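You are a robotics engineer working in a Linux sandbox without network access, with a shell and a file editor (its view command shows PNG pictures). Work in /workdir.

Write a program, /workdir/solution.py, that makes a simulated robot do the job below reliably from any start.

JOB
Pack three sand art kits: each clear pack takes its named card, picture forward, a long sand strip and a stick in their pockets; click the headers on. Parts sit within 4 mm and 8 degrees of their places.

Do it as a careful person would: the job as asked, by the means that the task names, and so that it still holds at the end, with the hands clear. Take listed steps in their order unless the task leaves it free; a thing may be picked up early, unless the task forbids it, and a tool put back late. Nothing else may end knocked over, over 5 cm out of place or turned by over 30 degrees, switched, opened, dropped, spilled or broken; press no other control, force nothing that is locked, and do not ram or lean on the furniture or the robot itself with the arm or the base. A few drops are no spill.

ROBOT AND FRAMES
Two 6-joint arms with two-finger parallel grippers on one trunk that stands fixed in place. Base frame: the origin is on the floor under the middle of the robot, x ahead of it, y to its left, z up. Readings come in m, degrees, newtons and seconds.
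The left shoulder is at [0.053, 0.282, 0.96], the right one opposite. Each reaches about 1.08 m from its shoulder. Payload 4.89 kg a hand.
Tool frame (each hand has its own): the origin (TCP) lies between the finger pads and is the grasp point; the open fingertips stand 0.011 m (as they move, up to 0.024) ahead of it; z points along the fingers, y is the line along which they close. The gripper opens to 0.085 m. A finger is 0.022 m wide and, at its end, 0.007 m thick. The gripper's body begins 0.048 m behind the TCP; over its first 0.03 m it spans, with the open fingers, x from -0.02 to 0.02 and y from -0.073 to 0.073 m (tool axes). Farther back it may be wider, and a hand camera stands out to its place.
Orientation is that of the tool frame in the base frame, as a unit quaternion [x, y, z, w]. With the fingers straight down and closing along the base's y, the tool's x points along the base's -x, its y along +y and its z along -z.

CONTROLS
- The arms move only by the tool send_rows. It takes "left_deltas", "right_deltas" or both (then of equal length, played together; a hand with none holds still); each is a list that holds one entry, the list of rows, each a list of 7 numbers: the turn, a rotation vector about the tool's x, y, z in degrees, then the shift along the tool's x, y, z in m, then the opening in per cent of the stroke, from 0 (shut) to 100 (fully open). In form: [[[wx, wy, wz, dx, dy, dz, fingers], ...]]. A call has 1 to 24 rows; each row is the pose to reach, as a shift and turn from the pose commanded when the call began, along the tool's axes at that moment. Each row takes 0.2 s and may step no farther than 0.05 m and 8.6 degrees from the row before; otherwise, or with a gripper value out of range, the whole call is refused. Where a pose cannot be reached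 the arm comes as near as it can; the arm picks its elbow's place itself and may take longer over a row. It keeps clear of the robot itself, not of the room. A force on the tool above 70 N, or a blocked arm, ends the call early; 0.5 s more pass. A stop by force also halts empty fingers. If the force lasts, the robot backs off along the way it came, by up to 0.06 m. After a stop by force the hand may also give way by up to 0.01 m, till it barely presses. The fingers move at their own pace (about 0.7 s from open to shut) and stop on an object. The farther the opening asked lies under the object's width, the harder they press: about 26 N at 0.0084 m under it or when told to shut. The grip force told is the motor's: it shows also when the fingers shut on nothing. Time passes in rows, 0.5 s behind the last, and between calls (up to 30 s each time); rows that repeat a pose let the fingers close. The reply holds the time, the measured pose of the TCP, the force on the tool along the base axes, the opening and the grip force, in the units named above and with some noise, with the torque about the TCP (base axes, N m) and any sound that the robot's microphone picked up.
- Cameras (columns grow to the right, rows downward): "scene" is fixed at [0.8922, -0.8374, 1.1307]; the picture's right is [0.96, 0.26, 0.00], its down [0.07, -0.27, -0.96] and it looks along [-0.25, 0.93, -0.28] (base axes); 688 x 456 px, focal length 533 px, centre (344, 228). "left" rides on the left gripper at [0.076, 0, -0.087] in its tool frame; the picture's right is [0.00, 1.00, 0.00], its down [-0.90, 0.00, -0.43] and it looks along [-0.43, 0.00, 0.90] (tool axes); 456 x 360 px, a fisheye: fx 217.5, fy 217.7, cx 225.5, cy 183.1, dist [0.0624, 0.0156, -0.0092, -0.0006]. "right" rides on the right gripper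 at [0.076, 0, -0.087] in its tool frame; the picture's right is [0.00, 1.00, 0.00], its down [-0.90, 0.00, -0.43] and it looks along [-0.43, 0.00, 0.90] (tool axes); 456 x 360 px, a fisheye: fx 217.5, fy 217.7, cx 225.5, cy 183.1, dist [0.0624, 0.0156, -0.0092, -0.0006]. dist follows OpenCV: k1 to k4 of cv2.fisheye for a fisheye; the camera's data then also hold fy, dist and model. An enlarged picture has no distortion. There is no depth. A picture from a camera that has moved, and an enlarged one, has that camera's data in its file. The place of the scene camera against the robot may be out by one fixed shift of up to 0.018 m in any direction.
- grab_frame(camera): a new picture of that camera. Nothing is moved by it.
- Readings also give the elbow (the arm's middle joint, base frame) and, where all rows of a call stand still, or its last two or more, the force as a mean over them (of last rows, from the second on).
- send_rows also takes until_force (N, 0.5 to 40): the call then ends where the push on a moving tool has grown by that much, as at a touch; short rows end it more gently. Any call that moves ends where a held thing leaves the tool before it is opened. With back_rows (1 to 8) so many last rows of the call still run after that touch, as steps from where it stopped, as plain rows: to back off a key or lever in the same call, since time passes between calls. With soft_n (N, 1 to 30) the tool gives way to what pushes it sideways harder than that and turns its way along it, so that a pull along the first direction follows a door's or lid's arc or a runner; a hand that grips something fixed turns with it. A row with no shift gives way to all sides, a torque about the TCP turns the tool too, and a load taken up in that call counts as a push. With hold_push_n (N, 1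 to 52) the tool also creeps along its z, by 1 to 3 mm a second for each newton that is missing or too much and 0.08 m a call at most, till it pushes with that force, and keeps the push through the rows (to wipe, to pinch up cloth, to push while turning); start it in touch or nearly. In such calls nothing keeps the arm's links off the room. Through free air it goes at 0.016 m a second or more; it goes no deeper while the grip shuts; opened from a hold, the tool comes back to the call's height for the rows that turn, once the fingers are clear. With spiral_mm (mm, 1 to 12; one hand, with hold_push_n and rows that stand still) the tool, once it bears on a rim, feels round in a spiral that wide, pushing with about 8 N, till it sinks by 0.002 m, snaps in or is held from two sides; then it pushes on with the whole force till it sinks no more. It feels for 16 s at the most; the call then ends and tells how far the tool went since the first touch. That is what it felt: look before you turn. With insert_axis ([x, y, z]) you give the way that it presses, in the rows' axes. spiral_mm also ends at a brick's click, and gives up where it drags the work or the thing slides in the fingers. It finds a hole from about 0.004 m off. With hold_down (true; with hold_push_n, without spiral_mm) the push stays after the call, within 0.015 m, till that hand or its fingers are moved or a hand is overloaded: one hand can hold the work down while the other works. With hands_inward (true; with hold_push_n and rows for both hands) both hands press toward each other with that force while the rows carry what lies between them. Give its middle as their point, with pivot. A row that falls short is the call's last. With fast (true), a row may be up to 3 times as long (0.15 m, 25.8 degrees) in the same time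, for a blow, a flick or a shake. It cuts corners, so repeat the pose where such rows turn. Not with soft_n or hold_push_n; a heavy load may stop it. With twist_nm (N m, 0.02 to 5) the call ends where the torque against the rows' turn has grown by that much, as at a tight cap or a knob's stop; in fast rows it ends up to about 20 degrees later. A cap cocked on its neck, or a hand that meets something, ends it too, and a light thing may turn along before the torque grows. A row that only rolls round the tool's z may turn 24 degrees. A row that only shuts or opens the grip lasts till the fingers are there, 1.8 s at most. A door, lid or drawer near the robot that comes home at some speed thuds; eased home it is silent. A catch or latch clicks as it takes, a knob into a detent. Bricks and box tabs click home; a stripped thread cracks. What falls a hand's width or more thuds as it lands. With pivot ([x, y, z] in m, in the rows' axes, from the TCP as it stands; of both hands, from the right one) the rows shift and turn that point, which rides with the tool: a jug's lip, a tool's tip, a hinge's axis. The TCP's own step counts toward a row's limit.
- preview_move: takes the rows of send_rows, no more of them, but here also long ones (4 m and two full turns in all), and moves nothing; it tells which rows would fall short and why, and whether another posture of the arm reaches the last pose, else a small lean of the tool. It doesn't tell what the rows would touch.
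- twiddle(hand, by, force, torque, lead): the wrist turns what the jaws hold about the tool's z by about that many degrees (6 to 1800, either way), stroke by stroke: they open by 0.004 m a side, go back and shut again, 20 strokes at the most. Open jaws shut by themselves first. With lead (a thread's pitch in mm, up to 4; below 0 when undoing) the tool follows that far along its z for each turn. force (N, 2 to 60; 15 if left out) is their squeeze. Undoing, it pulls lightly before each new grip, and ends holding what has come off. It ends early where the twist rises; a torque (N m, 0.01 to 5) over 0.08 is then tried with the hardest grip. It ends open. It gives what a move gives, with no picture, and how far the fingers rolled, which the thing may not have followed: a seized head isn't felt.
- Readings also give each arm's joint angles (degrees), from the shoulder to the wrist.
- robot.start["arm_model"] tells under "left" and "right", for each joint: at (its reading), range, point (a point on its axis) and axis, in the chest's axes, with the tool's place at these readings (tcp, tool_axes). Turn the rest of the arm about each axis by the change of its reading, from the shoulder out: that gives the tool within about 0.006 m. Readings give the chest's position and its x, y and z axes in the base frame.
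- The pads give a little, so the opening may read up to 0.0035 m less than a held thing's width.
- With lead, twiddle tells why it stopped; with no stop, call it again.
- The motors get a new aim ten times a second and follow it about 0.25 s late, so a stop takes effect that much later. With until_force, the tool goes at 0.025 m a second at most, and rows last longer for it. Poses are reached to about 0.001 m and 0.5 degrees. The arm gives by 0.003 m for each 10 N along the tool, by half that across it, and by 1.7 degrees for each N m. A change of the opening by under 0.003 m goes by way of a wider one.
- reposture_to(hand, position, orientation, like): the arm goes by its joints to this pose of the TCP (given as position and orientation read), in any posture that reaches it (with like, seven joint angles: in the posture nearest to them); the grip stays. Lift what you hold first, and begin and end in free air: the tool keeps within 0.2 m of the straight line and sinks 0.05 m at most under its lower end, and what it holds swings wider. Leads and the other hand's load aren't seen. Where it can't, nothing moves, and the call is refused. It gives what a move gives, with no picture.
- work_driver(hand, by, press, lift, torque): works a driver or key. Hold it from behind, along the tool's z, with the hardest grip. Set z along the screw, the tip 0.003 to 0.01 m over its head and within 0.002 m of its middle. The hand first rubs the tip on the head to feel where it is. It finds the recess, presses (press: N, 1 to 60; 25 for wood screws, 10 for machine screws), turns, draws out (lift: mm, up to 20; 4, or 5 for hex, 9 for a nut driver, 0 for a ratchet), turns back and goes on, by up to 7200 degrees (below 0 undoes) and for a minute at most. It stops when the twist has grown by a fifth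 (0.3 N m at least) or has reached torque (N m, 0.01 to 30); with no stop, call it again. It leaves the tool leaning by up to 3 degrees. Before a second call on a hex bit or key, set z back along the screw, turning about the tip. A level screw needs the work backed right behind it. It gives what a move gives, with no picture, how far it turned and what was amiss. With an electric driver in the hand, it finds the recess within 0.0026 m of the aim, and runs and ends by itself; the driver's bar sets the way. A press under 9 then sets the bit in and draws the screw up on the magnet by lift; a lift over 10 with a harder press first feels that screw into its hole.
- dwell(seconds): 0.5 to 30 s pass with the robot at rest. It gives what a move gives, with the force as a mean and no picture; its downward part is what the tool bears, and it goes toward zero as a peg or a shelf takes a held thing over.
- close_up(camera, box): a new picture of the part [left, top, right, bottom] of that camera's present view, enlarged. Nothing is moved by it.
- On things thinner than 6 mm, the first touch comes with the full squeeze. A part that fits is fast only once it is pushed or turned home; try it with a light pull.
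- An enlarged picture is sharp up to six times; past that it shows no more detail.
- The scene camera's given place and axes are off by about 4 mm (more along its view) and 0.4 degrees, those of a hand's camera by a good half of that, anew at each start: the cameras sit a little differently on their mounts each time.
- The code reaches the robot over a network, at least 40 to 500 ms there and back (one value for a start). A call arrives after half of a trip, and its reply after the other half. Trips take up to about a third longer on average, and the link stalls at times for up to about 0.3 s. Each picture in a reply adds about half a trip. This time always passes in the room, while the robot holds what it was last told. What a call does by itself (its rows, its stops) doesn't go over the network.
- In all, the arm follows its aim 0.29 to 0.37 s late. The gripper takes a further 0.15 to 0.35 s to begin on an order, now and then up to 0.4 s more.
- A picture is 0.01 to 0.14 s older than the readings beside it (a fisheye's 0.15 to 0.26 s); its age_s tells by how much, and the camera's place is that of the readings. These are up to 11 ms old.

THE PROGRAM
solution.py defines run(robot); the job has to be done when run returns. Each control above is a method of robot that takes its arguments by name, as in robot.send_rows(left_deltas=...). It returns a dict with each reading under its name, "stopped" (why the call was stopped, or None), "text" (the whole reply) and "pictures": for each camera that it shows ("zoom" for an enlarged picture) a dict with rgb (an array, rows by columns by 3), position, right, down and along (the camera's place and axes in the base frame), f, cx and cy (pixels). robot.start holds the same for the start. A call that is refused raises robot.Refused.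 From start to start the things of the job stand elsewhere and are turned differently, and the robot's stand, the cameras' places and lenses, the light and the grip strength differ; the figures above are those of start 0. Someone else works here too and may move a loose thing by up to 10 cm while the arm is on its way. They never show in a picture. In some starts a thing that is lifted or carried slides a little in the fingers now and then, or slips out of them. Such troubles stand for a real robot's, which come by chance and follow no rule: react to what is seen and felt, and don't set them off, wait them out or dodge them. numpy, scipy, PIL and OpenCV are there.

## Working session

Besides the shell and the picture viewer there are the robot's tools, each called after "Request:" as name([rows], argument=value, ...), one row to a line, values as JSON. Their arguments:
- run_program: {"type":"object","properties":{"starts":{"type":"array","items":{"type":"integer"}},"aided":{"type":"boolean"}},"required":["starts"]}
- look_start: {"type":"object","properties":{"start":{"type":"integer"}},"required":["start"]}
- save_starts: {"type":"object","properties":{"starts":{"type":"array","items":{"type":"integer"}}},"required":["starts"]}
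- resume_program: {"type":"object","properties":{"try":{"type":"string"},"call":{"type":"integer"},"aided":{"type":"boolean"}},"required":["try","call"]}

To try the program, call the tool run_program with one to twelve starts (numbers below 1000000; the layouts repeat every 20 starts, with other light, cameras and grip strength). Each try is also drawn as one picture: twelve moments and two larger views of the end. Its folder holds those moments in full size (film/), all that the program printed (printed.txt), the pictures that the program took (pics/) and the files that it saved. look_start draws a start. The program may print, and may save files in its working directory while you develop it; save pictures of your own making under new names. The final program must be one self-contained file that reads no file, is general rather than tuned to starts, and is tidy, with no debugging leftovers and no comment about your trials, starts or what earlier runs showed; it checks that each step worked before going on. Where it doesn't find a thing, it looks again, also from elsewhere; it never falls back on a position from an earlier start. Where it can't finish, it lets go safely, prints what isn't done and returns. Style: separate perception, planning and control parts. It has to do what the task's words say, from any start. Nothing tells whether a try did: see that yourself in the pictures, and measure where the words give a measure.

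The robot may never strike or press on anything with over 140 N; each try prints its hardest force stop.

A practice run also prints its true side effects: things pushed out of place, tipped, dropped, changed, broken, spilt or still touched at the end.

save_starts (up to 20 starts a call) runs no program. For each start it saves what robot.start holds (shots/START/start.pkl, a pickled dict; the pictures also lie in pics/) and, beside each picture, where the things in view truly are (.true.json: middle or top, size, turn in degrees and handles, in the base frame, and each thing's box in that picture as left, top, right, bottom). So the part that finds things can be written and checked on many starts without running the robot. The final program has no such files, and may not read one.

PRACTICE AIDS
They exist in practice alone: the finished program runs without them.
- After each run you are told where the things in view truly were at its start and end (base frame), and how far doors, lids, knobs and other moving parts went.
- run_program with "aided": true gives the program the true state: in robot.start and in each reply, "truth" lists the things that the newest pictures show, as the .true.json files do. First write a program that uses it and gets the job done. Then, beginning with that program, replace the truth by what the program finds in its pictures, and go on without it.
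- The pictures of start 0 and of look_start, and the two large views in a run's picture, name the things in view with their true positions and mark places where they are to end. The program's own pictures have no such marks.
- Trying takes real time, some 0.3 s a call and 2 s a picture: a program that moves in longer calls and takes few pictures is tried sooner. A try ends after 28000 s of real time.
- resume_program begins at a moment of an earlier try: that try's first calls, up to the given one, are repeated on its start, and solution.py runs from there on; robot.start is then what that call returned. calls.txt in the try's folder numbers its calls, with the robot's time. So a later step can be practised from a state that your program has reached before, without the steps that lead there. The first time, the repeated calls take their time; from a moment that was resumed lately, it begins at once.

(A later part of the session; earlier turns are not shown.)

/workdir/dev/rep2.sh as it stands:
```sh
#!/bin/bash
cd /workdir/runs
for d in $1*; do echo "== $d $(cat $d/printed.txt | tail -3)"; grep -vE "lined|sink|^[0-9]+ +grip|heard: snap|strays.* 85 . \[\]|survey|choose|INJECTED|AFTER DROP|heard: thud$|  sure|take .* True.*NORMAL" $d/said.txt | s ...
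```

```bash
cd /workdir/dev; sed -i 's/|  sure|/|  sure|NOT SURE|strays|/' rep2.sh; sed -i 's/grep -vE "lined/grep -vE "row 2[0-9] .* the force|lined/' rep2.sh; ./rep2.sh 024
```

```text
== 024_start240 
34 MODE stick
65 take right True off [ 1.1 -0.6 -1.2] 3.5 [ 0.4 0.3 -0.1]
70 ! right [823.4 -75.8 987.7] 3.5 right hand out of reach, approached as far as the arm can: row 5 (row 5: joint 3 at its end (1 is at the shoulder);
70 short right [823.4 -75.8 987.7 167.6 5.8 -91.1] [945.8 -7. 904.6 154.9 4.5 -92.1]
80 ! right [822.5 -75.6 996.9] 29.8 right hand out of reach, approached as far as the arm can: row 3 (row 3: joint 3 at its end (1 is at the shoulder)
80 short right [822.5 -75.6 996.9 168.1 6.2 -91.1] [ 824.8 -74.3 1030.1 167.6 5.8 -91.1]
82 ! right [824. -73.4 992. ] 12.3 right hand out of reach, approached as far as the arm can: row 1 (row 1: joint 3 at its end (1 is at the shoulder);
82 short right [824. -73.4 992. 168.1 6.2 -91.1] [906.1 -4.9 900. 168.1 6.2 -91.1]
98 ! right [866.7 -64.4 784.4] 12.3 stopped in row 17 (right hand): touch
104 ! right [867. -64.2 791.4] 0.0 stopped in row 4 (right hand): the held thing left the tool
104 short right [867. -64.2 791.4 180. 0. 179.8] [ 8.669e+02 -6.410e+01 8.115e+02 1.799e+02 2.000e-01 1.798e+02]
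105 TRIAL 5 0 0 y -0.4 z 784.4 786.5 w 0.0 0.0 f 6.2 in hand [ 5.9 0.1 30.7] 90
108 ! right [866.9 -64. 786.7] 0.0 stopped in row 5 (right hand): touch
130 ! right [866.3 -63.6 784.5] 12.1 stopped in row 18 (right hand): touch
140 ! right [865.5 -63.7 789.1] 0.2 stopped in row 5 (right hand): the held thing left the tool
140 short right [ 8.655e+02 -6.370e+01 7.891e+02 -1.800e+02 1.000e-01 -1.797e+02] [ 8.669e+02 -6.390e+01 8.104e+02 1.799e+02 5.000e-01 -1.797e+02]
142 TRIAL 15 0 0 y 0.4 z 784.5 785.4 w 0.3 0.2 f 15.3 in hand [ 4.6 -0.4 28.1] 90
144 ! right [865.7 -63.7 786.8] 0.2 stopped in row 4 (right hand): touch
165 ! right [855.7 -60. 784.4] 12.3 stopped in row 18 (right hand): touch
175 ! right [854.6 -60.2 788.1] 0.1 stopped in row 7 (right hand): the held thing left the tool
175 short right [ 8.546e+02 -6.020e+01 7.881e+02 -1.799e+02 1.000e-01 -1.791e+02] [ 8.560e+02 -6.040e+01 8.092e+02 -1.799e+02 2.000e-01 -1.791e+02]
176 TRIAL 30 0 0 y 0.1 z 784.4 784.2 w 4.0 0.1 f 29.7 in hand [-5.3 2.4 27. ] 90
179 ! right [854. -59.9 786.5] 0.1 stopped in row 4 (right hand): touch
196 ! right [856.9 -53.7 786.6] 12.0 stopped in row 16 (right hand): touch
204 TRIAL 12 20 0 y 1.4 z 786.6 786.4 w 2.7 2.7 f 11.3 in hand [ 6.6 -0. 23.7] 90
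208 ! right [857.5 -54.2 786.2] 2.7 stopped in row 12 (right hand): touch
224 ! right [864.1 -54.5 784.2] 12.0 stopped in row 18 (right hand): touch
234 TRIAL 12 0 1 y -0.5 z 784.2 784.9 w 2.1 0.0 f 10.3 in hand [ 5.6 -3.3 42.5] 90
238 ! right [863.9 -53.4 786.5] 0.0 stopped in row 11 (right hand): touch
262 ! right [864. -61.7 784.3] 12.0 stopped in row 18 (right hand): touch
267 ! right [864.4 -62. 786.8] 0.0 stopped in row 4 (right hand): the held thing left the tool
267 short right [ 8.644e+02 -6.200e+01 7.868e+02 -1.800e+02 1.000e-01 -1.798e+02] [ 8.645e+02 -6.150e+01 8.092e+02 -1.800e+02 2.000e-01 -1.799e+02]
269 TRIAL 12 0 2 y 0.3 z 784.3 784.2 w 2.9 0.0 f 11.6 in hand [ 4.5 -5.1 26. ] 90
271 ! right [864.5 -61.8 786.3] 0.0 stopped in row 3 (right hand): touch
289 ! right [856.1 -66.9 784.1] 12.2 stopped in row 18 (right hand): touch
297 TRIAL 5 0 0 y 3.0 z 784.1 784.1 w 2.8 2.8 f 4.4 in hand [-4. 0.1 23. ] 90
319 ! right [854.2 -65.3 784.3] 12.0 stopped in row 18 (right hand): touch
329 short right [ 8.546e+02 -6.520e+01 8.006e+02 1.800e+02 1.000e-01 1.779e+02] [ 8.544e+02 -6.520e+01 8.090e+02 1.799e+02 2.000e-01 1.778e+02]
331 TRIAL 15 0 0 y 2.5 z 784.3 784.0 w 2.8 2.8 f 14.0 in hand [-4.3 0.4 22.5] 90
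335 ! right [854.4 -65.4 784.2] 2.8 stopped in row 11 (right hand): touch
349 ! right [853.3 -63.2 784.3] 11.9 stopped in row 18 (right hand): touch
356 short right [ 8.525e+02 -6.430e+01 7.912e+02 -1.799e+02 -2.000e-01 1.779e+02] [ 8.537e+02 -6.340e+01 8.090e+02 1.800e+02 1.000e-01 1.779e+02]
357 TRIAL 30 0 0 y 2.6 z 784.3 784.0 w 2.6 2.6 f 29.1 in hand [-5.6 -0.6 23.2] 90
360 ! right [853. -64.3 784. ] 2.6 stopped in row 6 (right hand): touch
368 ! right [867.1 -65.8 877.7] 11.9 right hand out of reach, approached as far as the arm can: row 2 (row 2: joint 3 at its end (1 is at the shoulder
368 short right [ 867.1 -65.8 877.7 -180. -7.1 177.9] [882.8 -63.3 839.9 180. -20. 178. ]
369 ! right [865.6 -66.2 872.6] 11.9 right hand out of reach, approached as far as the arm can: row 1 (row 1: joint 3 at its end (1 is at the shoulder
369 short right [865.6 -66.2 872.6 179.8 -7.6 177.9] [869.1 -62.9 802.3 180. -20. 178. ]
381 short right [862.6 -61.9 802.7 179.6 -7.6 178.4] [863.8 -63.2 810. 179.8 -7.2 178.3]
382 TRIAL 12 20 0 y 2.6 z 785.6 785.2 w 2.9 2.9 f 13.2 in hand [-1.6 -0.3 23.8] 90
387 ! right [860.3 -62.3 785.4] 2.9 stopped in row 13 (right hand): touch
404 ! right [853.8 -59.9 784.2] 12.1 stopped in row 19 (right hand): touch
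415 ! right [853.5 -59.9 786.8] 0.3 stopped in row 4 (right hand): the held thing left the tool
415 short right [ 8.535e+02 -5.990e+01 7.868e+02 1.800e+02 1.000e-01 1.792e+02] [ 8.538e+02 -5.910e+01 8.103e+02 1.799e+02 5.000e-01 1.792e+02]
417 TRIAL 12 0 1 y 2.0 z 784.2 785.3 w 1.0 0.3 f 12.3 in hand [-4.4 1. 25.7] 90
419 ! right [853.6 -59.7 786.6] 0.3 stopped in row 3 (right hand): touch
438 ! right [852.5 -57.6 784.4] 12.0 stopped in row 19 (right hand): touch
443 ! right [852.4 -57.6 787.1] 0.0 stopped in row 4 (right hand): the held thing left the tool
443 short right [ 8.524e+02 -5.760e+01 7.871e+02 -1.799e+02 -3.000e-01 1.791e+02] [853.3 -57.2 809.5 180. 0. 179.1]
445 TRIAL 12 0 2 y 2.3 z 784.4 784.5 w 1.9 0.0 f 12.1 in hand [-6.7 -2.2 26.1] 90
447 ! right [852.6 -57.4 786.7] 0.0 stopped in row 3 (right hand): touch
466 ! right [864.4 -60.5 784.3] 12.2 stopped in row 18 (right hand): touch
474 TRIAL 5 0 0 y -2.4 z 784.3 784.1 w 3.2 3.2 f 5.5 in hand [ 6. 0.2 21.6] 90
495 ! right [862.5 -57.9 784.1] 11.9 stopped in row 18 (right hand): touch
502 short right [862.9 -58.5 800.6 179.9 -0. 179. ] [ 8.629e+02 -5.830e+01 8.088e+02 1.799e+02 1.000e-01 1.790e+02]
503 TRIAL 15 0 0 y -2.8 z 784.1 783.8 w 2.7 2.3 f 15.2 in hand [ 4.9 0.4 22.6] 90
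507 ! right [862.7 -58.2 784.1] 2.3 stopped in row 11 (right hand): touch
526 ! right [862.2 -55.3 784.2] 11.9 stopped in row 18 (right hand): touch
537 ! right [861.9 -54.8 788.7] 0.3 stopped in row 7 (right hand): the held thing left the tool
537 short right [ 8.619e+02 -5.480e+01 7.887e+02 -1.799e+02 1.000e-01 1.790e+02] [ 8.626e+02 -5.590e+01 8.092e+02 1.800e+02 2.000e-01 1.790e+02]
538 TRIAL 30 0 0 y -2.2 z 784.2 784.2 w 4.1 0.3 f 29.7 in hand [ 4.9 -1.2 27.7] 90
540 ! right [862. -54.9 786.7] 0.3 stopped in row 4 (right hand): touch
548 ! right [864.8 -59.1 876.4] 11.8 right hand out of reach, approached as far as the arm can: row 2 (row 2: joint 3 at its end (1 is at the shoulder
548 short right [864.8 -59.1 876.4 179.7 -6.9 178.6] [880.6 -61.3 839.9 180. -20. 178. ]
550 ! right [863.4 -60. 871.1] 11.8 right hand out of reach, approached as far as the arm can: row 1 (row 1: joint 3 at its end (1 is at the shoulder)
550 short right [863.4 -60. 871.1 179.7 -7.7 178.6] [867. -60.8 802.3 180. -20. 178. ]
563 TRIAL 12 20 0 y -2.5 z 785.5 785.1 w 3.0 3.0 f 10.7 in hand [-0.9 0.1 24. ] 90
566 ! right [858.4 -61.3 785.4] 3.0 stopped in row 12 (right hand): touch
583 ! right [861.3 -58.8 784.1] 12.1 stopped in row 18 (right hand): touch
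596 short right [ 8.610e+02 -5.830e+01 8.013e+02 -1.797e+02 -1.000e-01 1.798e+02] [ 8.614e+02 -5.640e+01 8.090e+02 -1.798e+02 2.000e-01 1.798e+02]
598 TRIAL 12 0 1 y -2.8 z 784.1 784.0 w 2.7 2.7 f 13.4 in hand [ 6.1 -0.6 23.3] 90
601 ! right [861.7 -57.7 784.3] 2.7 stopped in row 12 (right hand): touch
621 ! right [851.2 -60.3 784.3] 11.7 stopped in row 16 (right hand): touch
628 TRIAL 12 0 2 y -2.3 z 784.3 784.0 w 2.6 2.6 f 12.5 in hand [-5. 0.6 22.3] 90
632 ! right [851.4 -60.2 784.1] 2.6 stopped in row 12 (right hand): touch
== 024_start241 
30 MODE strip
54 take right True off [ 0.4 -2. 0.1] 5.6 [-0.4 -0.3 -0.1]
67 NOT HELD right 6 [690. 227.7 990.1] 0.0
91 TRUTH [('strip', [-21, 51, 11], -92.0, 90)]
185 SEARCH strip [6, -211, 12] [ 118.9 0.6 -119.8]
210 take right True off [-0.3 0.4 0.9] 5.7 [ 0.3 -0.6 -0.4]
241 RESULT strip recovewall 278
270 take right True off [ 0.7 -1.3 1.4] 5.5 [-1.3 -0.5 0.5]
283 NOT HELD right 6 [691.4 132.1 987.6] 0.0
303 TRUTH [('strip', [-21, 51, 11], -92.0, 90), ('strip', [61, -137, -15], 69.0, 90)]
336 SEARCH strip [63, -138, -17] [-41.9 90. 90. ]
346 PINCH PLAN right 12 6 [767.2 -21.8 793. 180. -0. -41.9]
370 take right True off [ 0.7 -1.6 6.9] 5.4 [ 0.2 0. -0.7]
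379 ! right [ 756.6 5.9 1029.1] 5.4 right hand out of reach, approached as far as the arm can: row 10 (row 10: joint 3 at its end (1 is at the shoulde
379 short right [ 756.6 5.9 1029.1 175. -9.9 -94.9] [ 735.6 96.7 1040.8 152.8 -41.6 108.9]
379 HAND OVER False
393 PUT BACK
434 SEARCH strip [60, -137, -15] [-43. 90. 90.]
444 PINCH PLAN right 17 6 [759.9 -16.2 794.8 180. 10. -43. ]
472 take right True off [0.3 0. 8.7] 5.7 [-0.6 -1.7 6.1]
481 ! right [ 751.8 22.3 1030.4] 5.7 right hand out of reach, approached as far as the arm can: row 16 (row 16: joint 3 at its end (1 is at the should
481 short right [ 751.8 22.3 1030.4 171.8 -6.5 -127.3] [ 737.1 92.8 1036.7 156. -32.6 103.5]
481 HAND OVER False
497 PUT BACK
537 SEARCH strip [61, -136, -17] [-42.6 90. 90. ]
547 PINCH PLAN right 17 6 [760.8 -16.2 792.6 180. 10. -42.6]
575 ! right [759.7 -17. 808.5] 0.2 stopped in row 15 (right hand): touch
581 WIPE right [ 95.1 -55.2 0. ] [855.6 -72.7 794.9] [-0.1 -0.2 -0.6] lean 0
590 ! right [825.1 -50.3 980.6] 85.1 right hand out of reach, approached as far as the arm can: row 1 (row 1: joint 3 at its end (1 is at the shoulder
590 short right [ 825.1 -50.3 980.6 -179.9 -7.4 -138.2] [800.8 -26.9 989.6 180. -15.5 120. ]
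618 SEARCH strip [82, -151, -18] [-44.4 90. 90. ]
626 PINCH PLAN right 4 6 [778.9 -27.4 792.3 180. -0. -44.4]
649 take right True off [-1.1 1.4 8.1] 5.4 [ 0. -0.2 0.5]
658 ! right [ 768.4 -2.2 1026.8] 5.4 right hand out of reach, approached as far as the arm can: row 9 (row 9: joint 3 at its end (1 is at the shoulder
658 short right [ 768.4 -2.2 1026.8 175.3 -9.7 -90.7] [ 738. 89.7 1034.2 152.8 -41.6 108.9]
658 HAND OVER False
671 PUT BACK
717 SEARCH strip [80, -148, -17] [-46.6 90. 90. ]
726 PINCH PLAN right 8 6 [770.2 -17.5 793.1 180. -0. -46.6]
749 take right True off [-1.5 0.1 8.3] 5.4 [-0.3 0.7 0.3]
758 ! right [ 762.8 3.7 1026.7] 5.4 right hand out of reach, approached as far as the arm can: row 9 (row 9: joint 3 at its end (1 is at the shoulder)
758 short right [ 762.8 3.7 1026.7 175.2 -9.5 -94.5] [ 740.4 82.6 1027.5 152.8 -41.6 108.9]
758 HAND OVER False
771 PUT BACK
775 RESULT strip LOST wall 827
== 024_start243 
32 MODE strip
58 take right True off [-0.9 -0.4 -0.4] 5.5 [ 0.4 0. -0.9]
71 NOT HELD right 6 [639.1 78.7 989.1] 0.1
95 TRUTH []
119 take right True off [-1.1 0.7 -0.3] 5.4 [ 0.2 0.2 -0.1]
132 NOT HELD right 6 [639.3 79.7 988.6] 0.0
156 TRUTH [('strip', [-57, -95, -24], 20.0, 90)]
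254 SEARCH strip [-55, -96, -24] [-69.8 90. -0. ]
263 PINCH PLAN right 41 23 [ 593.1 -108.8 782.6 180. 30. 110.2]
279 ! right [ 593.7 -107.7 785.5] 34.5 stopped in row 18 (right hand): touch
282 take right True off [-0.9 1.1 -3.8] 21.7 [-1.1 -1.4 6.6]
307 take left True off [-1.4 1.8 -0.8] 6.0 [ 0.2 0.5 -0.4]
319 HAND OVER True
350 RESULT strip recovewall 378
379 take right True off [1.9 1.6 0.8] 5.5 [ 2. -0.2 -0.2]
386 ! right [637.8 -18. 991.3] 16.1 heard: thud, thud
392 NOT HELD right 6 [637.8 -18.2 991.2] 0.0
413 TRUTH [('strip', [-475, -36, -784], 133.0, 90)]
== 024_start247 
36 MODE stick
59 take right True off [ 1.4 -0.1 -0.8] 3.0 [-0.4 -0.3 0. ]
74 NOT HELD right 3 [ 786.2 127.7 1007.5] 0.0
100 TRUTH [('stick', [-48, -91, -26], 14.0, 90)]
410 SEARCH stick None None
410 RESULT stick LOST wall 405
== 024_start248 
30 MODE card
52 take left True off [ 1.5 -0.7 0.8] 1.1 [ 0.9 -0.4 0.2]
64 NOT HELD left 1 [ 734.7 115. 1038.2] 0.2
82 TRUTH [('fish card', [-55, 179, -12], -5.0, 90)]
131 SEARCH card [-55, 179, -11] [ 84.6 90. -22.9]
142 PINCH PLAN None None None None
170 ! left [706.3 187.6 808.1] 0.1 stopped in row 16 (left hand): touch
176 WIPE left [-39.9 69.3 0. ] [665.8 257.5 786.2] [ 0.3 -0.7 1.2] lean 0
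224 SEARCH card [-55, 180, -11] [-95.5 90. 22.9]
234 PINCH PLAN None None None None
260 ! left [705.5 189. 807.8] 0.2 stopped in row 16 (left hand): touch
266 WIPE left [-39.9 69.3 0. ] [664.8 258.7 786.5] [-0.3 0.5 0.3] lean 0
312 SEARCH card [-55, 180, -11] [-95.5 90. 22.8]
324 PINCH PLAN None None None None
352 ! left [708.2 195.2 806.2] 0.0 stopped in row 18 (left hand): touch
356 WIPE left [-40. 0.1 0. ] [668.1 195.4 791. ] [ 0.7 0.6 -1. ] lean 0
405 SEARCH card [-56, 181, -11] [ 84.4 90. -22.3]
417 PINCH PLAN None None None None
442 ! left [708.2 193.1 808.1] 0.3 stopped in row 16 (left hand): touch
447 WIPE left [-38.9 22.6 0. ] [668.6 215.1 790.1] [ 0.3 -1.8 1.9] lean 0
494 SEARCH card [-56, 181, -11] [ 84.4 90. -22.4]
505 PINCH PLAN None None None None
530 ! left [706.8 191.6 807.9] 0.0 stopped in row 15 (left hand): touch
534 WIPE left [-38.9 22.6 0. ] [667.5 214.2 790.3] [ 0.2 0.1 -0.6] lean 0
536 RESULT card LOST wall 598
== 024_start250 
28 MODE card
49 take left True off [-0.9 -0.1 1.2] 1.2 [-0.2 -0.1 0.1]
59 NOT HELD left 1 [ 712.5 371.6 1040.8] 0.3
63 TRUTH []
85 take left True off [ 1.4 -1.4 -0.7] 1.5 [-0.5 -0.5 -0.6]
87 ! left [712.7 373.1 935.8] 0.2 stopped in row 7 (left hand): the held thing left the tool
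87 short left [ 712.7 373.1 935.8 -179.9 4.6 89.8] [ 713. 372.9 937.4 -180. 4.9 89.8]
90 NOT HELD left 1 [712.7 373. 935.8] 0.2
96 TRUTH []
117 take left True off [ 0.2 -0.2 1.2] 1.2 [-0.1 0.7 -0.8]
128 NOT HELD left 1 [ 685.5 163.6 1039. ] 0.0
146 TRUTH [('fish card', [-63, 296, -16], -90.0, 101)]
194 SEARCH card [-62, 296, -14] [179.9 101.3 0. ]
205 PINCH PLAN left 3 77 [ 643.1 360.4 783.7 -180. 11.3 179.9]
223 ! left [642.1 360.1 785.1] 85.3 stopped in row 19 (left hand): touch
230 NOT HELD left 77 [642.6 360.5 781.9] 74.1
231 take left False off [ 0.7 -0.2 1.2] 85.1 [-1.5 -1.7 -0.1]
282 SEARCH card [-68, 294, -20] [ 0.7 90. 0. ]
294 PINCH PLAN left 4 77 [ 625.9 358.8 778.4 -180. 0. -179.3]
314 take left True off [-0.5 0. 4.1] 76.7 [-1.1 0.3 5.9]
335 IDENTIFY 0
358 take right True off [-0.1 -0.8 1.2] 1.2 [0.4 2.4 2.7]
365 HAND OVER True
392 RESULT card recovewall 443
418 take left True off [ 0.2 -1.5 0.1] 1.1 [ 1.3 -0.9 0.1]
466 take left True off [1.5 0.3 0.5] 1.3 [-0.5 0. -0.6]
== 024_start252 
30 MODE header
50 take right True off [ 1.5 -0.1 0. ] 3.8 [-0.9 0.6 0.4]
64 NOT HELD right 3 [738.9 58.8 962.6] 0.2
89 TRUTH [('header', [-72, -51, -19], -100.0, 108)]
132 SEARCH header [-72, -50, -17] [170.1 108. 0. ]
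132 PINCH PLAN right 8 10 [ 686.6 -117.4 799.3 -162. 0. -99.9]
154 take right True off [ 0.1 -0.4 0.3] 10.6 [-0.2 0.4 1.2]
174 take left True off [-0.1 0.2 -0. ] 3.3 [ 1.5 2.9 -0.5]
181 HAND OVER True
213 RESULT header recovewall 254
235 take right True off [-0.1 0.9 0.1] 3.5 [ 0. -1.1 0.6]
250 NOT HELD right 3 [739. -37. 961.5] 0.0
271 TRUTH [('header', [-6, 97, 118], 90.0, 3)]
433 SEARCH header [88, -419, -5] [-166.8 0.2 142. ]
452 take right True off [0.1 0.3 0.2] 3.8 [-0.4 -0.3 0.5]
484 RESULT header recovewall 505
== 024_start253 
31 MODE stick
57 take right True off [-2.3 2.2 -0.8] 3.2 [1.7 0. 0.6]
63 ! right [ 855.4 -253.2 984.2] 3.2 right hand out of reach, approached as far as the arm can: row 6 (row 6: joint 3 at its end (1 is at the shoulder
63 short right [ 855.4 -253.2 984.2 164.2 5.6 -91.4] [ 945.2 -206.5 904.3 154.9 4.5 -92.1]
71 ! right [ 856.2 -255.3 986.4] 30.0 right hand out of reach, approached as far as the arm can: row 2 (row 2: joint 3 at its end (1 is at the shoulde
71 short right [ 856.2 -255.3 986.4 164.3 5.5 -91.3] [ 855.6 -255.1 1027.7 164.2 5.6 -91.4]
72 ! right [ 863.1 -245. 966.3] 12.0 right hand out of reach, approached as far as the arm can: row 1 (row 1: joint 3 at its end (1 is at the shoulder
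72 short right [ 863.1 -245. 966.3 164.9 5.8 -91.4] [ 905.5 -204.4 900. 164.3 5.5 -91.3]
85 ! right [ 887.1 -261.7 784.3] 12.0 stopped in row 19 (right hand): touch
92 TRIAL 5 0 0 y -1.4 z 784.3 783.8 w 2.6 2.6 f 4.3 in hand [ 5.5 -0.2 22.1] 91
96 ! right [ 888. -262. 784.1] 2.6 stopped in row 12 (right hand): touch
113 ! right [ 886.8 -262.1 784.2] 12.2 stopped in row 18 (right hand): touch
119 short right [ 8.854e+02 -2.633e+02 8.005e+02 1.800e+02 1.000e-01 1.770e+02] [ 8.870e+02 -2.620e+02 8.089e+02 1.799e+02 2.000e-01 1.770e+02]
120 TRIAL 15 0 0 y 0.2 z 784.2 783.9 w 3.0 3.0 f 14.7 in hand [ 5.5 0. 22.4] 90
123 ! right [ 886.1 -263.1 784. ] 3.0 stopped in row 11 (right hand): touch
138 ! right [ 885.6 -261.1 784.4] 11.8 stopped in row 18 (right hand): touch
144 short right [ 8.869e+02 -2.603e+02 7.931e+02 1.799e+02 1.000e-01 1.781e+02] [ 8.868e+02 -2.626e+02 8.090e+02 -1.799e+02 1.000e-01 1.782e+02]
145 TRIAL 30 0 0 y 1.1 z 784.4 784.0 w 2.9 2.9 f 28.8 in hand [ 6. 0.1 22.2] 90
147 ! right [ 886.4 -261.7 784.2] 2.9 stopped in row 7 (right hand): touch
162 ! right [ 874.7 -263.4 786.5] 12.1 stopped in row 16 (right hand): touch
173 TRIAL 12 20 0 y -1.6 z 786.5 786.3 w 2.8 2.8 f 11.1 in hand [ 3.8 -0. 25.3] 90
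177 ! right [ 875.1 -262.5 786.5] 2.8 stopped in row 12 (right hand): touch
192 ! right [ 884.1 -261.6 784.4] 11.9 stopped in row 17 (right hand): touch
200 TRIAL 12 0 1 y 0.5 z 784.4 783.8 w 3.2 3.2 f 11.6 in hand [ 6.1 -0.2 22.1] 90
203 ! right [ 883.8 -262.3 784.2] 3.2 stopped in row 12 (right hand): touch
219 ! right [ 882.6 -261.2 784.1] 11.9 stopped in row 18 (right hand): touch
224 short right [ 8.825e+02 -2.626e+02 8.013e+02 -1.798e+02 -3.000e-01 1.793e+02] [ 8.832e+02 -2.612e+02 8.088e+02 -1.799e+02 -1.000e-01 1.793e+02]
225 TRIAL 12 0 2 y 0.9 z 784.1 783.8 w 2.9 2.9 f 13.1 in hand [ 4.4 0.6 22.3] 90
229 ! right [ 882.8 -261.8 784.1] 2.9 stopped in row 11 (right hand): touch
248 ! right [ 882.8 -263.9 784.4] 12.2 stopped in row 17 (right hand): touch
255 TRIAL 5 0 0 y 3.2 z 784.4 784.1 w 2.7 2.7 f 6.2 in hand [ 4.9 -0.6 22.5] 90
259 ! right [ 883.1 -264.2 783.9] 2.7 stopped in row 12 (right hand): touch
276 ! right [ 882.9 -266.8 784.3] 12.2 stopped in row 19 (right hand): touch
285 ! right [ 883.8 -267.4 786.8] 0.0 stopped in row 5 (right hand): the held thing left the tool
285 short right [ 8.838e+02 -2.674e+02 7.868e+02 1.800e+02 -1.000e-01 -1.792e+02] [ 8.834e+02 -2.667e+02 8.090e+02 -1.800e+02 1.000e-01 -1.792e+02]
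287 TRIAL 15 0 0 y 2.1 z 784.3 784.0 w 3.0 0.0 f 14.6 in hand [ 6.8 0.4 26.8] 90
288 ! right [ 884.1 -268.2 786.8] 0.0 stopped in row 3 (right hand): touch
303 ! right [ 872. -261.9 784.3] 12.0 stopped in row 17 (right hand): touch
308 short right [ 8.724e+02 -2.618e+02 7.926e+02 -1.799e+02 1.000e-01 -1.787e+02] [ 8.724e+02 -2.617e+02 8.090e+02 -1.799e+02 2.000e-01 -1.786e+02]
310 TRIAL 30 0 0 y 2.2 z 784.3 784.0 w 3.1 3.1 f 31.1 in hand [-3.6 -0.2 20.5] 88
312 ! right [ 871.5 -262.9 784.1] 3.1 stopped in row 7 (right hand): touch
318 ! right [ 893.9 -260.4 855.8] 11.9 right hand out of reach, approached as far as the arm can: row 3 (row 3: joint 3 at its end (1 is at the should
318 short right [ 893.9 -260.4 855.8 179.6 -14.4 -179. ] [ 898.7 -259.1 839.9 -180. -20. -179. ]
320 ! right [ 887.3 -260.4 826.9] 11.9 right hand out of reach, approached as far as the arm can: row 4 (row 4: joint 3 at its end (1 is at the should
320 short right [ 887.3 -260.4 826.9 179.9 -17. -179.1] [ 885. -259.3 802.3 -180. -20. -179. ]
332 TRIAL 12 20 0 y 2.2 z 786.5 786.0 w 2.6 2.6 f 12.2 in hand [-6.2 -0.2 24.6] 90
335 ! right [ 877.2 -259.4 786.2] 2.6 stopped in row 11 (right hand): touch
339 ! right [ 876.8 -264.1 892.1] 12.0 right hand out of reach, approached as far as the arm can: row 2 (row 2: joint 3 at its end (1 is at the should
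339 short right [ 876.8 -264.1 892.1 180. -16.6 -179.1] [ 875. -262. 900. -179.8 -17. -179.1]
349 ! right [ 870.2 -257.4 784.4] 12.0 stopped in row 18 (right hand): touch
355 ! right [ 870.1 -257.4 787.9] 0.0 stopped in row 4 (right hand): the held thing left the tool
355 short right [ 8.701e+02 -2.574e+02 7.879e+02 -1.800e+02 2.000e-01 -1.781e+02] [ 8.706e+02 -2.560e+02 8.094e+02 1.799e+02 3.000e-01 -1.781e+02]
356 TRIAL 12 0 1 y 1.8 z 784.4 784.4 w 2.6 0.0 f 10.7 in hand [-4.8 0.1 27.4] 90
358 ! right [ 869.9 -257. 786.5] 0.0 stopped in row 4 (right hand): touch
373 ! right [ 870.9 -254.4 784.4] 12.2 stopped in row 18 (right hand): touch
378 ! right [ 870.4 -256.4 788.1] 0.0 stopped in row 5 (right hand): the held thing left the tool
378 short right [ 8.704e+02 -2.564e+02 7.881e+02 1.800e+02 -2.000e-01 -1.781e+02] [ 8.706e+02 -2.544e+02 8.091e+02 -1.800e+02 1.000e-01 -1.781e+02]
379 TRIAL 12 0 2 y 2.7 z 784.4 784.1 w 2.6 0.0 f 11.5 in hand [-4.7 2.1 27.5] 90
381 ! right [ 870.7 -256.2 786.6] 0.0 stopped in row 3 (right hand): touch
399 ! right [ 871.5 -253.7 784.3] 12.1 stopped in row 18 (right hand): touch
404 ! right [ 871.3 -254.6 789.4] 0.3 stopped in row 4 (right hand): the held thing left the tool
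404 short right [ 8.713e+02 -2.546e+02 7.894e+02 1.799e+02 -2.000e-01 -1.781e+02] [ 8.711e+02 -2.544e+02 8.114e+02 -1.800e+02 1.000e-01 -1.781e+02]
405 TRIAL 5 0 0 y -1.6 z 784.3 786.4 w 0.3 0.3 f 5.3 in hand [-3.6 -0.7 29.7] 90
407 ! right [ 871.4 -254.7 786.5] 0.3 stopped in row 5 (right hand): touch
427 ! right [ 869.9 -257.9 784.1] 12.5 stopped in row 17 (right hand): touch
432 ! right [ 870. -257.8 789.2] 0.3 stopped in row 5 (right hand): the held thing left the tool
432 short right [ 870. -257.8 789.2 -180. 0. -178.1] [ 8.701e+02 -2.579e+02 8.095e+02 -1.800e+02 5.000e-01 -1.781e+02]
433 TRIAL 15 0 0 y -2.7 z 784.1 784.5 w 2.7 0.3 f 14.0 in hand [-5. 0.7 29. ] 90
435 ! right [ 869.8 -257.7 786.6] 0.3 stopped in row 4 (right hand): touch
450 ! right [ 880.7 -252.2 784.1] 12.1 stopped in row 17 (right hand): touch
455 short right [ 8.809e+02 -2.526e+02 7.926e+02 -1.799e+02 -5.000e-01 -1.781e+02] [ 881.3 -250.8 808.9 180. 0. -177.9]
457 TRIAL 30 0 0 y -2.4 z 784.1 783.9 w 2.7 2.7 f 29.8 in hand [ 5.7 -0.2 22.5] 90
459 ! right [ 881.1 -252.3 784.2] 2.7 stopped in row 7 (right hand): touch
475 ! right [ 871.8 -250.8 786.6] 12.0 stopped in row 15 (right hand): touch
484 short right [ 865.9 -251.1 802.5 -179.9 20. -178. ] [ 864.6 -250.1 809.9 -179.9 20.2 -177.9]
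486 TRIAL 12 20 0 y -2.7 z 786.6 786.4 w 2.8 2.8 f 11.1 in hand [ 6.4 0.1 23.6] 90
489 ! right [ 871.3 -249.6 786.5] 2.8 stopped in row 12 (right hand): touch
508 ! right [ 876.5 -245.8 784.3] 12.2 stopped in row 17 (right hand): touch
516 TRIAL 12 0 1 y -1.9 z 784.3 784.1 w 3.0 3.0 f 10.7 in hand [ 4.2 0.3 22.1] 90
519 ! right [ 876.4 -246.7 784.1] 3.0 stopped in row 11 (right hand): touch
537 ! right [ 876.7 -246.3 784.1] 12.1 stopped in row 18 (right hand): touch
548 TRIAL 12 0 2 y -4.4 z 784.1 784.0 w 2.9 2.9 f 11.1 in hand [ 4.7 0.7 22.1] 90
551 ! right [ 876.8 -246.5 784.1] 2.9 stopped in row 12 (right hand): touch
== 024_start254 
31 MODE card
54 take left True off [0.3 0.6 0.3] 1.2 [-0.5 0.1 -0.5]
66 NOT HELD left 1 [ 736.5 113.6 1037.8] 0.0
84 TRUTH [('fish card', [28, 294, -5], -14.0, 90)]
133 SEARCH card [28, 295, -5] [75.4 90. 0. ]
145 PINCH PLAN left 2 77 [ 785.7 310.2 793.2 180. 0. -104.6]
165 take left True off [ 0.9 -0. 7. ] 76.9 [ 0.8 0.1 -0.2]
190 IDENTIFY 0
203 take right True off [-0.6 1.1 -0.7] 1.8 [0.3 3.3 3. ]
213 HAND OVER True
239 RESULT card recovewall 272
267 take left True off [-0.9 0. 0.6] 1.6 [-1.3 0. 0.1]
279 NOT HELD left 1 [ 739. 16.3 1037.7] 0.1
296 TRUTH [('car card', [-367, 90, -786], -90.0, 90)]
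319 take left True off [-0. 0.5 -0.9] 1.4 [-0.4 -0.6 -0.7]
332 NOT HELD left 1 [ 739.3 -79.4 1034.7] 0.0
356 PUSHED HOME
367 TRUTH [('car card', [-367, 90, -786], -90.0, 90)]
== 024_start258 
28 MODE stick
47 take right True off [-0.8 -1.1 0.9] 3.2 [-0.2 0.4 -1. ]
59 NOT HELD right 3 [ 782.8 123.1 1011.4] 0.0
80 TRUTH [('stick', [-47, 52, -25], -169.0, 90)]
159 SEARCH stick [-47, 52, -28] [101.4 90. 0. ]
168 PINCH PLAN None None None None
215 ! left [760.6 117.6 788. ] 0.0 stopped in row 17 (left hand): touch
220 WIPE left [-45. 0.1 0. ] [719.3 117.6 785.5] [2.9 0.2 5. ] lean 14
261 SEARCH stick [-56, 51, -27] [101.4 90. 0. ]
270 PINCH PLAN None None None None
304 ! left [760.5 111.2 785.9] 0.3 stopped in row 19 (left hand): touch
309 WIPE left [-38.9 22.6 0. ] [723.2 131.9 785.8] [ 3.9 -2.3 7.8] lean 15
352 SEARCH stick [-90, 50, -26] [108.8 90. 0. ]
361 PINCH PLAN left 2 3 [719.7 106.6 783.8 180. -0. 108.8]
390 take left True off [ 0.3 0.7 -0.5] 2.7 [ 0. -0.1 4.7]
412 take right True off [ 0.5 -0.2 -0.7] 3.3 [-0.3 2.1 0.6]
421 HAND OVER True
448 RESULT stick recovewall 515
474 take right True off [ 0.8 -1.2 0.5] 3.3 [-1.7 -0.6 0. ]
483 NOT HELD right 3 [ 812.8 -191.9 1009.3] 0.0
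489 TRUTH [('stick', [-5, -294, -10], 29.0, 110)]
533 SEARCH stick [-6, -296, -12] [67.2 68.8 -0. ]
540 PINCH PLAN right 8 3 [ 799.4 -230.2 800.3 -180. 21.2 -112.8]
560 take right True off [-0.8 -0.1 5.1] 3.1 [-0.1 0.3 -0.6]
581 take left True off [ 0.2 0.2 -4.6] 3.9 [-1.9 -2.3 0.8]
590 HAND OVER True
620 RESULT stick recovewall 677
643 take right True off [-0.5 -0.3 -1.1] 3.2 [-0.5 -0.2 -0.6]
652 NOT HELD right 3 [ 873.6 -193.4 1009.3] 0.0
656 TRUTH [('stick', [95, -303, -25], -135.0, 90)]
688 SEARCH stick [94, -301, -27] [135.7 90. 0. ]
694 PINCH PLAN right 14 3 [ 903.5 -239.9 783. -180. 10. 135.7]
714 take right True off [-0.9 1.9 -2.4] 2.9 [-1.3 0.6 4.8]
716 ! right [ 900.1 -236.1 809.6] 0.2 stopped in row 7 (right hand): the held thing left the tool
716 short right [ 900.1 -236.1 809.6 -180. 10.3 135.8] [ 899.7 -236.3 812.6 -180. 10. 135.7]
719 NOT HELD right 3 [ 900.1 -236.1 809.5] 0.2
752 SEARCH stick [100, -296, -27] [-32.2 90. 0. ]
757 PINCH PLAN right 14 3 [ 892.7 -223.7 782.8 180. 10. 147.8]
774 ! right [ 891.8 -223. 785.7] 12.1 stopped in row 19 (right hand): touch
777 take right True off [ 0.5 0.5 -2.9] 2.6 [-0.8 -0.9 5.8]
799 take left True off [-0.5 1.2 -0.1] 2.8 [0.5 0.2 0.6]
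808 HAND OVER True
839 RESULT stick recovewall 935
== 024_start259 
31 MODE card
54 take left True off [ 0.6 -1.5 -0.9] 1.3 [ 0.3 -0.2 2.4]
66 NOT HELD left 1 [ 689.5 163.2 1038.4] 0.0
85 TRUTH [('fish card', [-70, 203, -22], -90.0, 96)]
190 SEARCH card [57, 228, 51] [179.3 3.1 0. ]
200 PINCH PLAN left 49 77 [754.4 292.4 842.7 180. 63.1 179.3]
225 take left True off [-0.6 0. 7.4] 76.9 [ 0.4 -0.6 -0.1]
272 IDENTIFY 1
286 take right True off [ 0.3 -1.5 0.6] 1.5 [ 0.6 -2.8 0.9]
295 HAND OVER True
324 RESULT card recovewall 358
353 take left True off [0. 0.8 0.2] 1.2 [ 0.6 -0.4 0. ]
361 ! left [ 689.3 -30.6 1035.4] 10.9 heard: thud, thud, thud
367 NOT HELD left 1 [ 689.2 -30.4 1035.5] 0.0
383 TRUTH [('fish card', [-67, 202, -21], -89.0, 90), ('deer card', [-141, 199, -786], -120.0, 90)]
615 SEARCH card None None
615 RESULT card LOST wall 610
```

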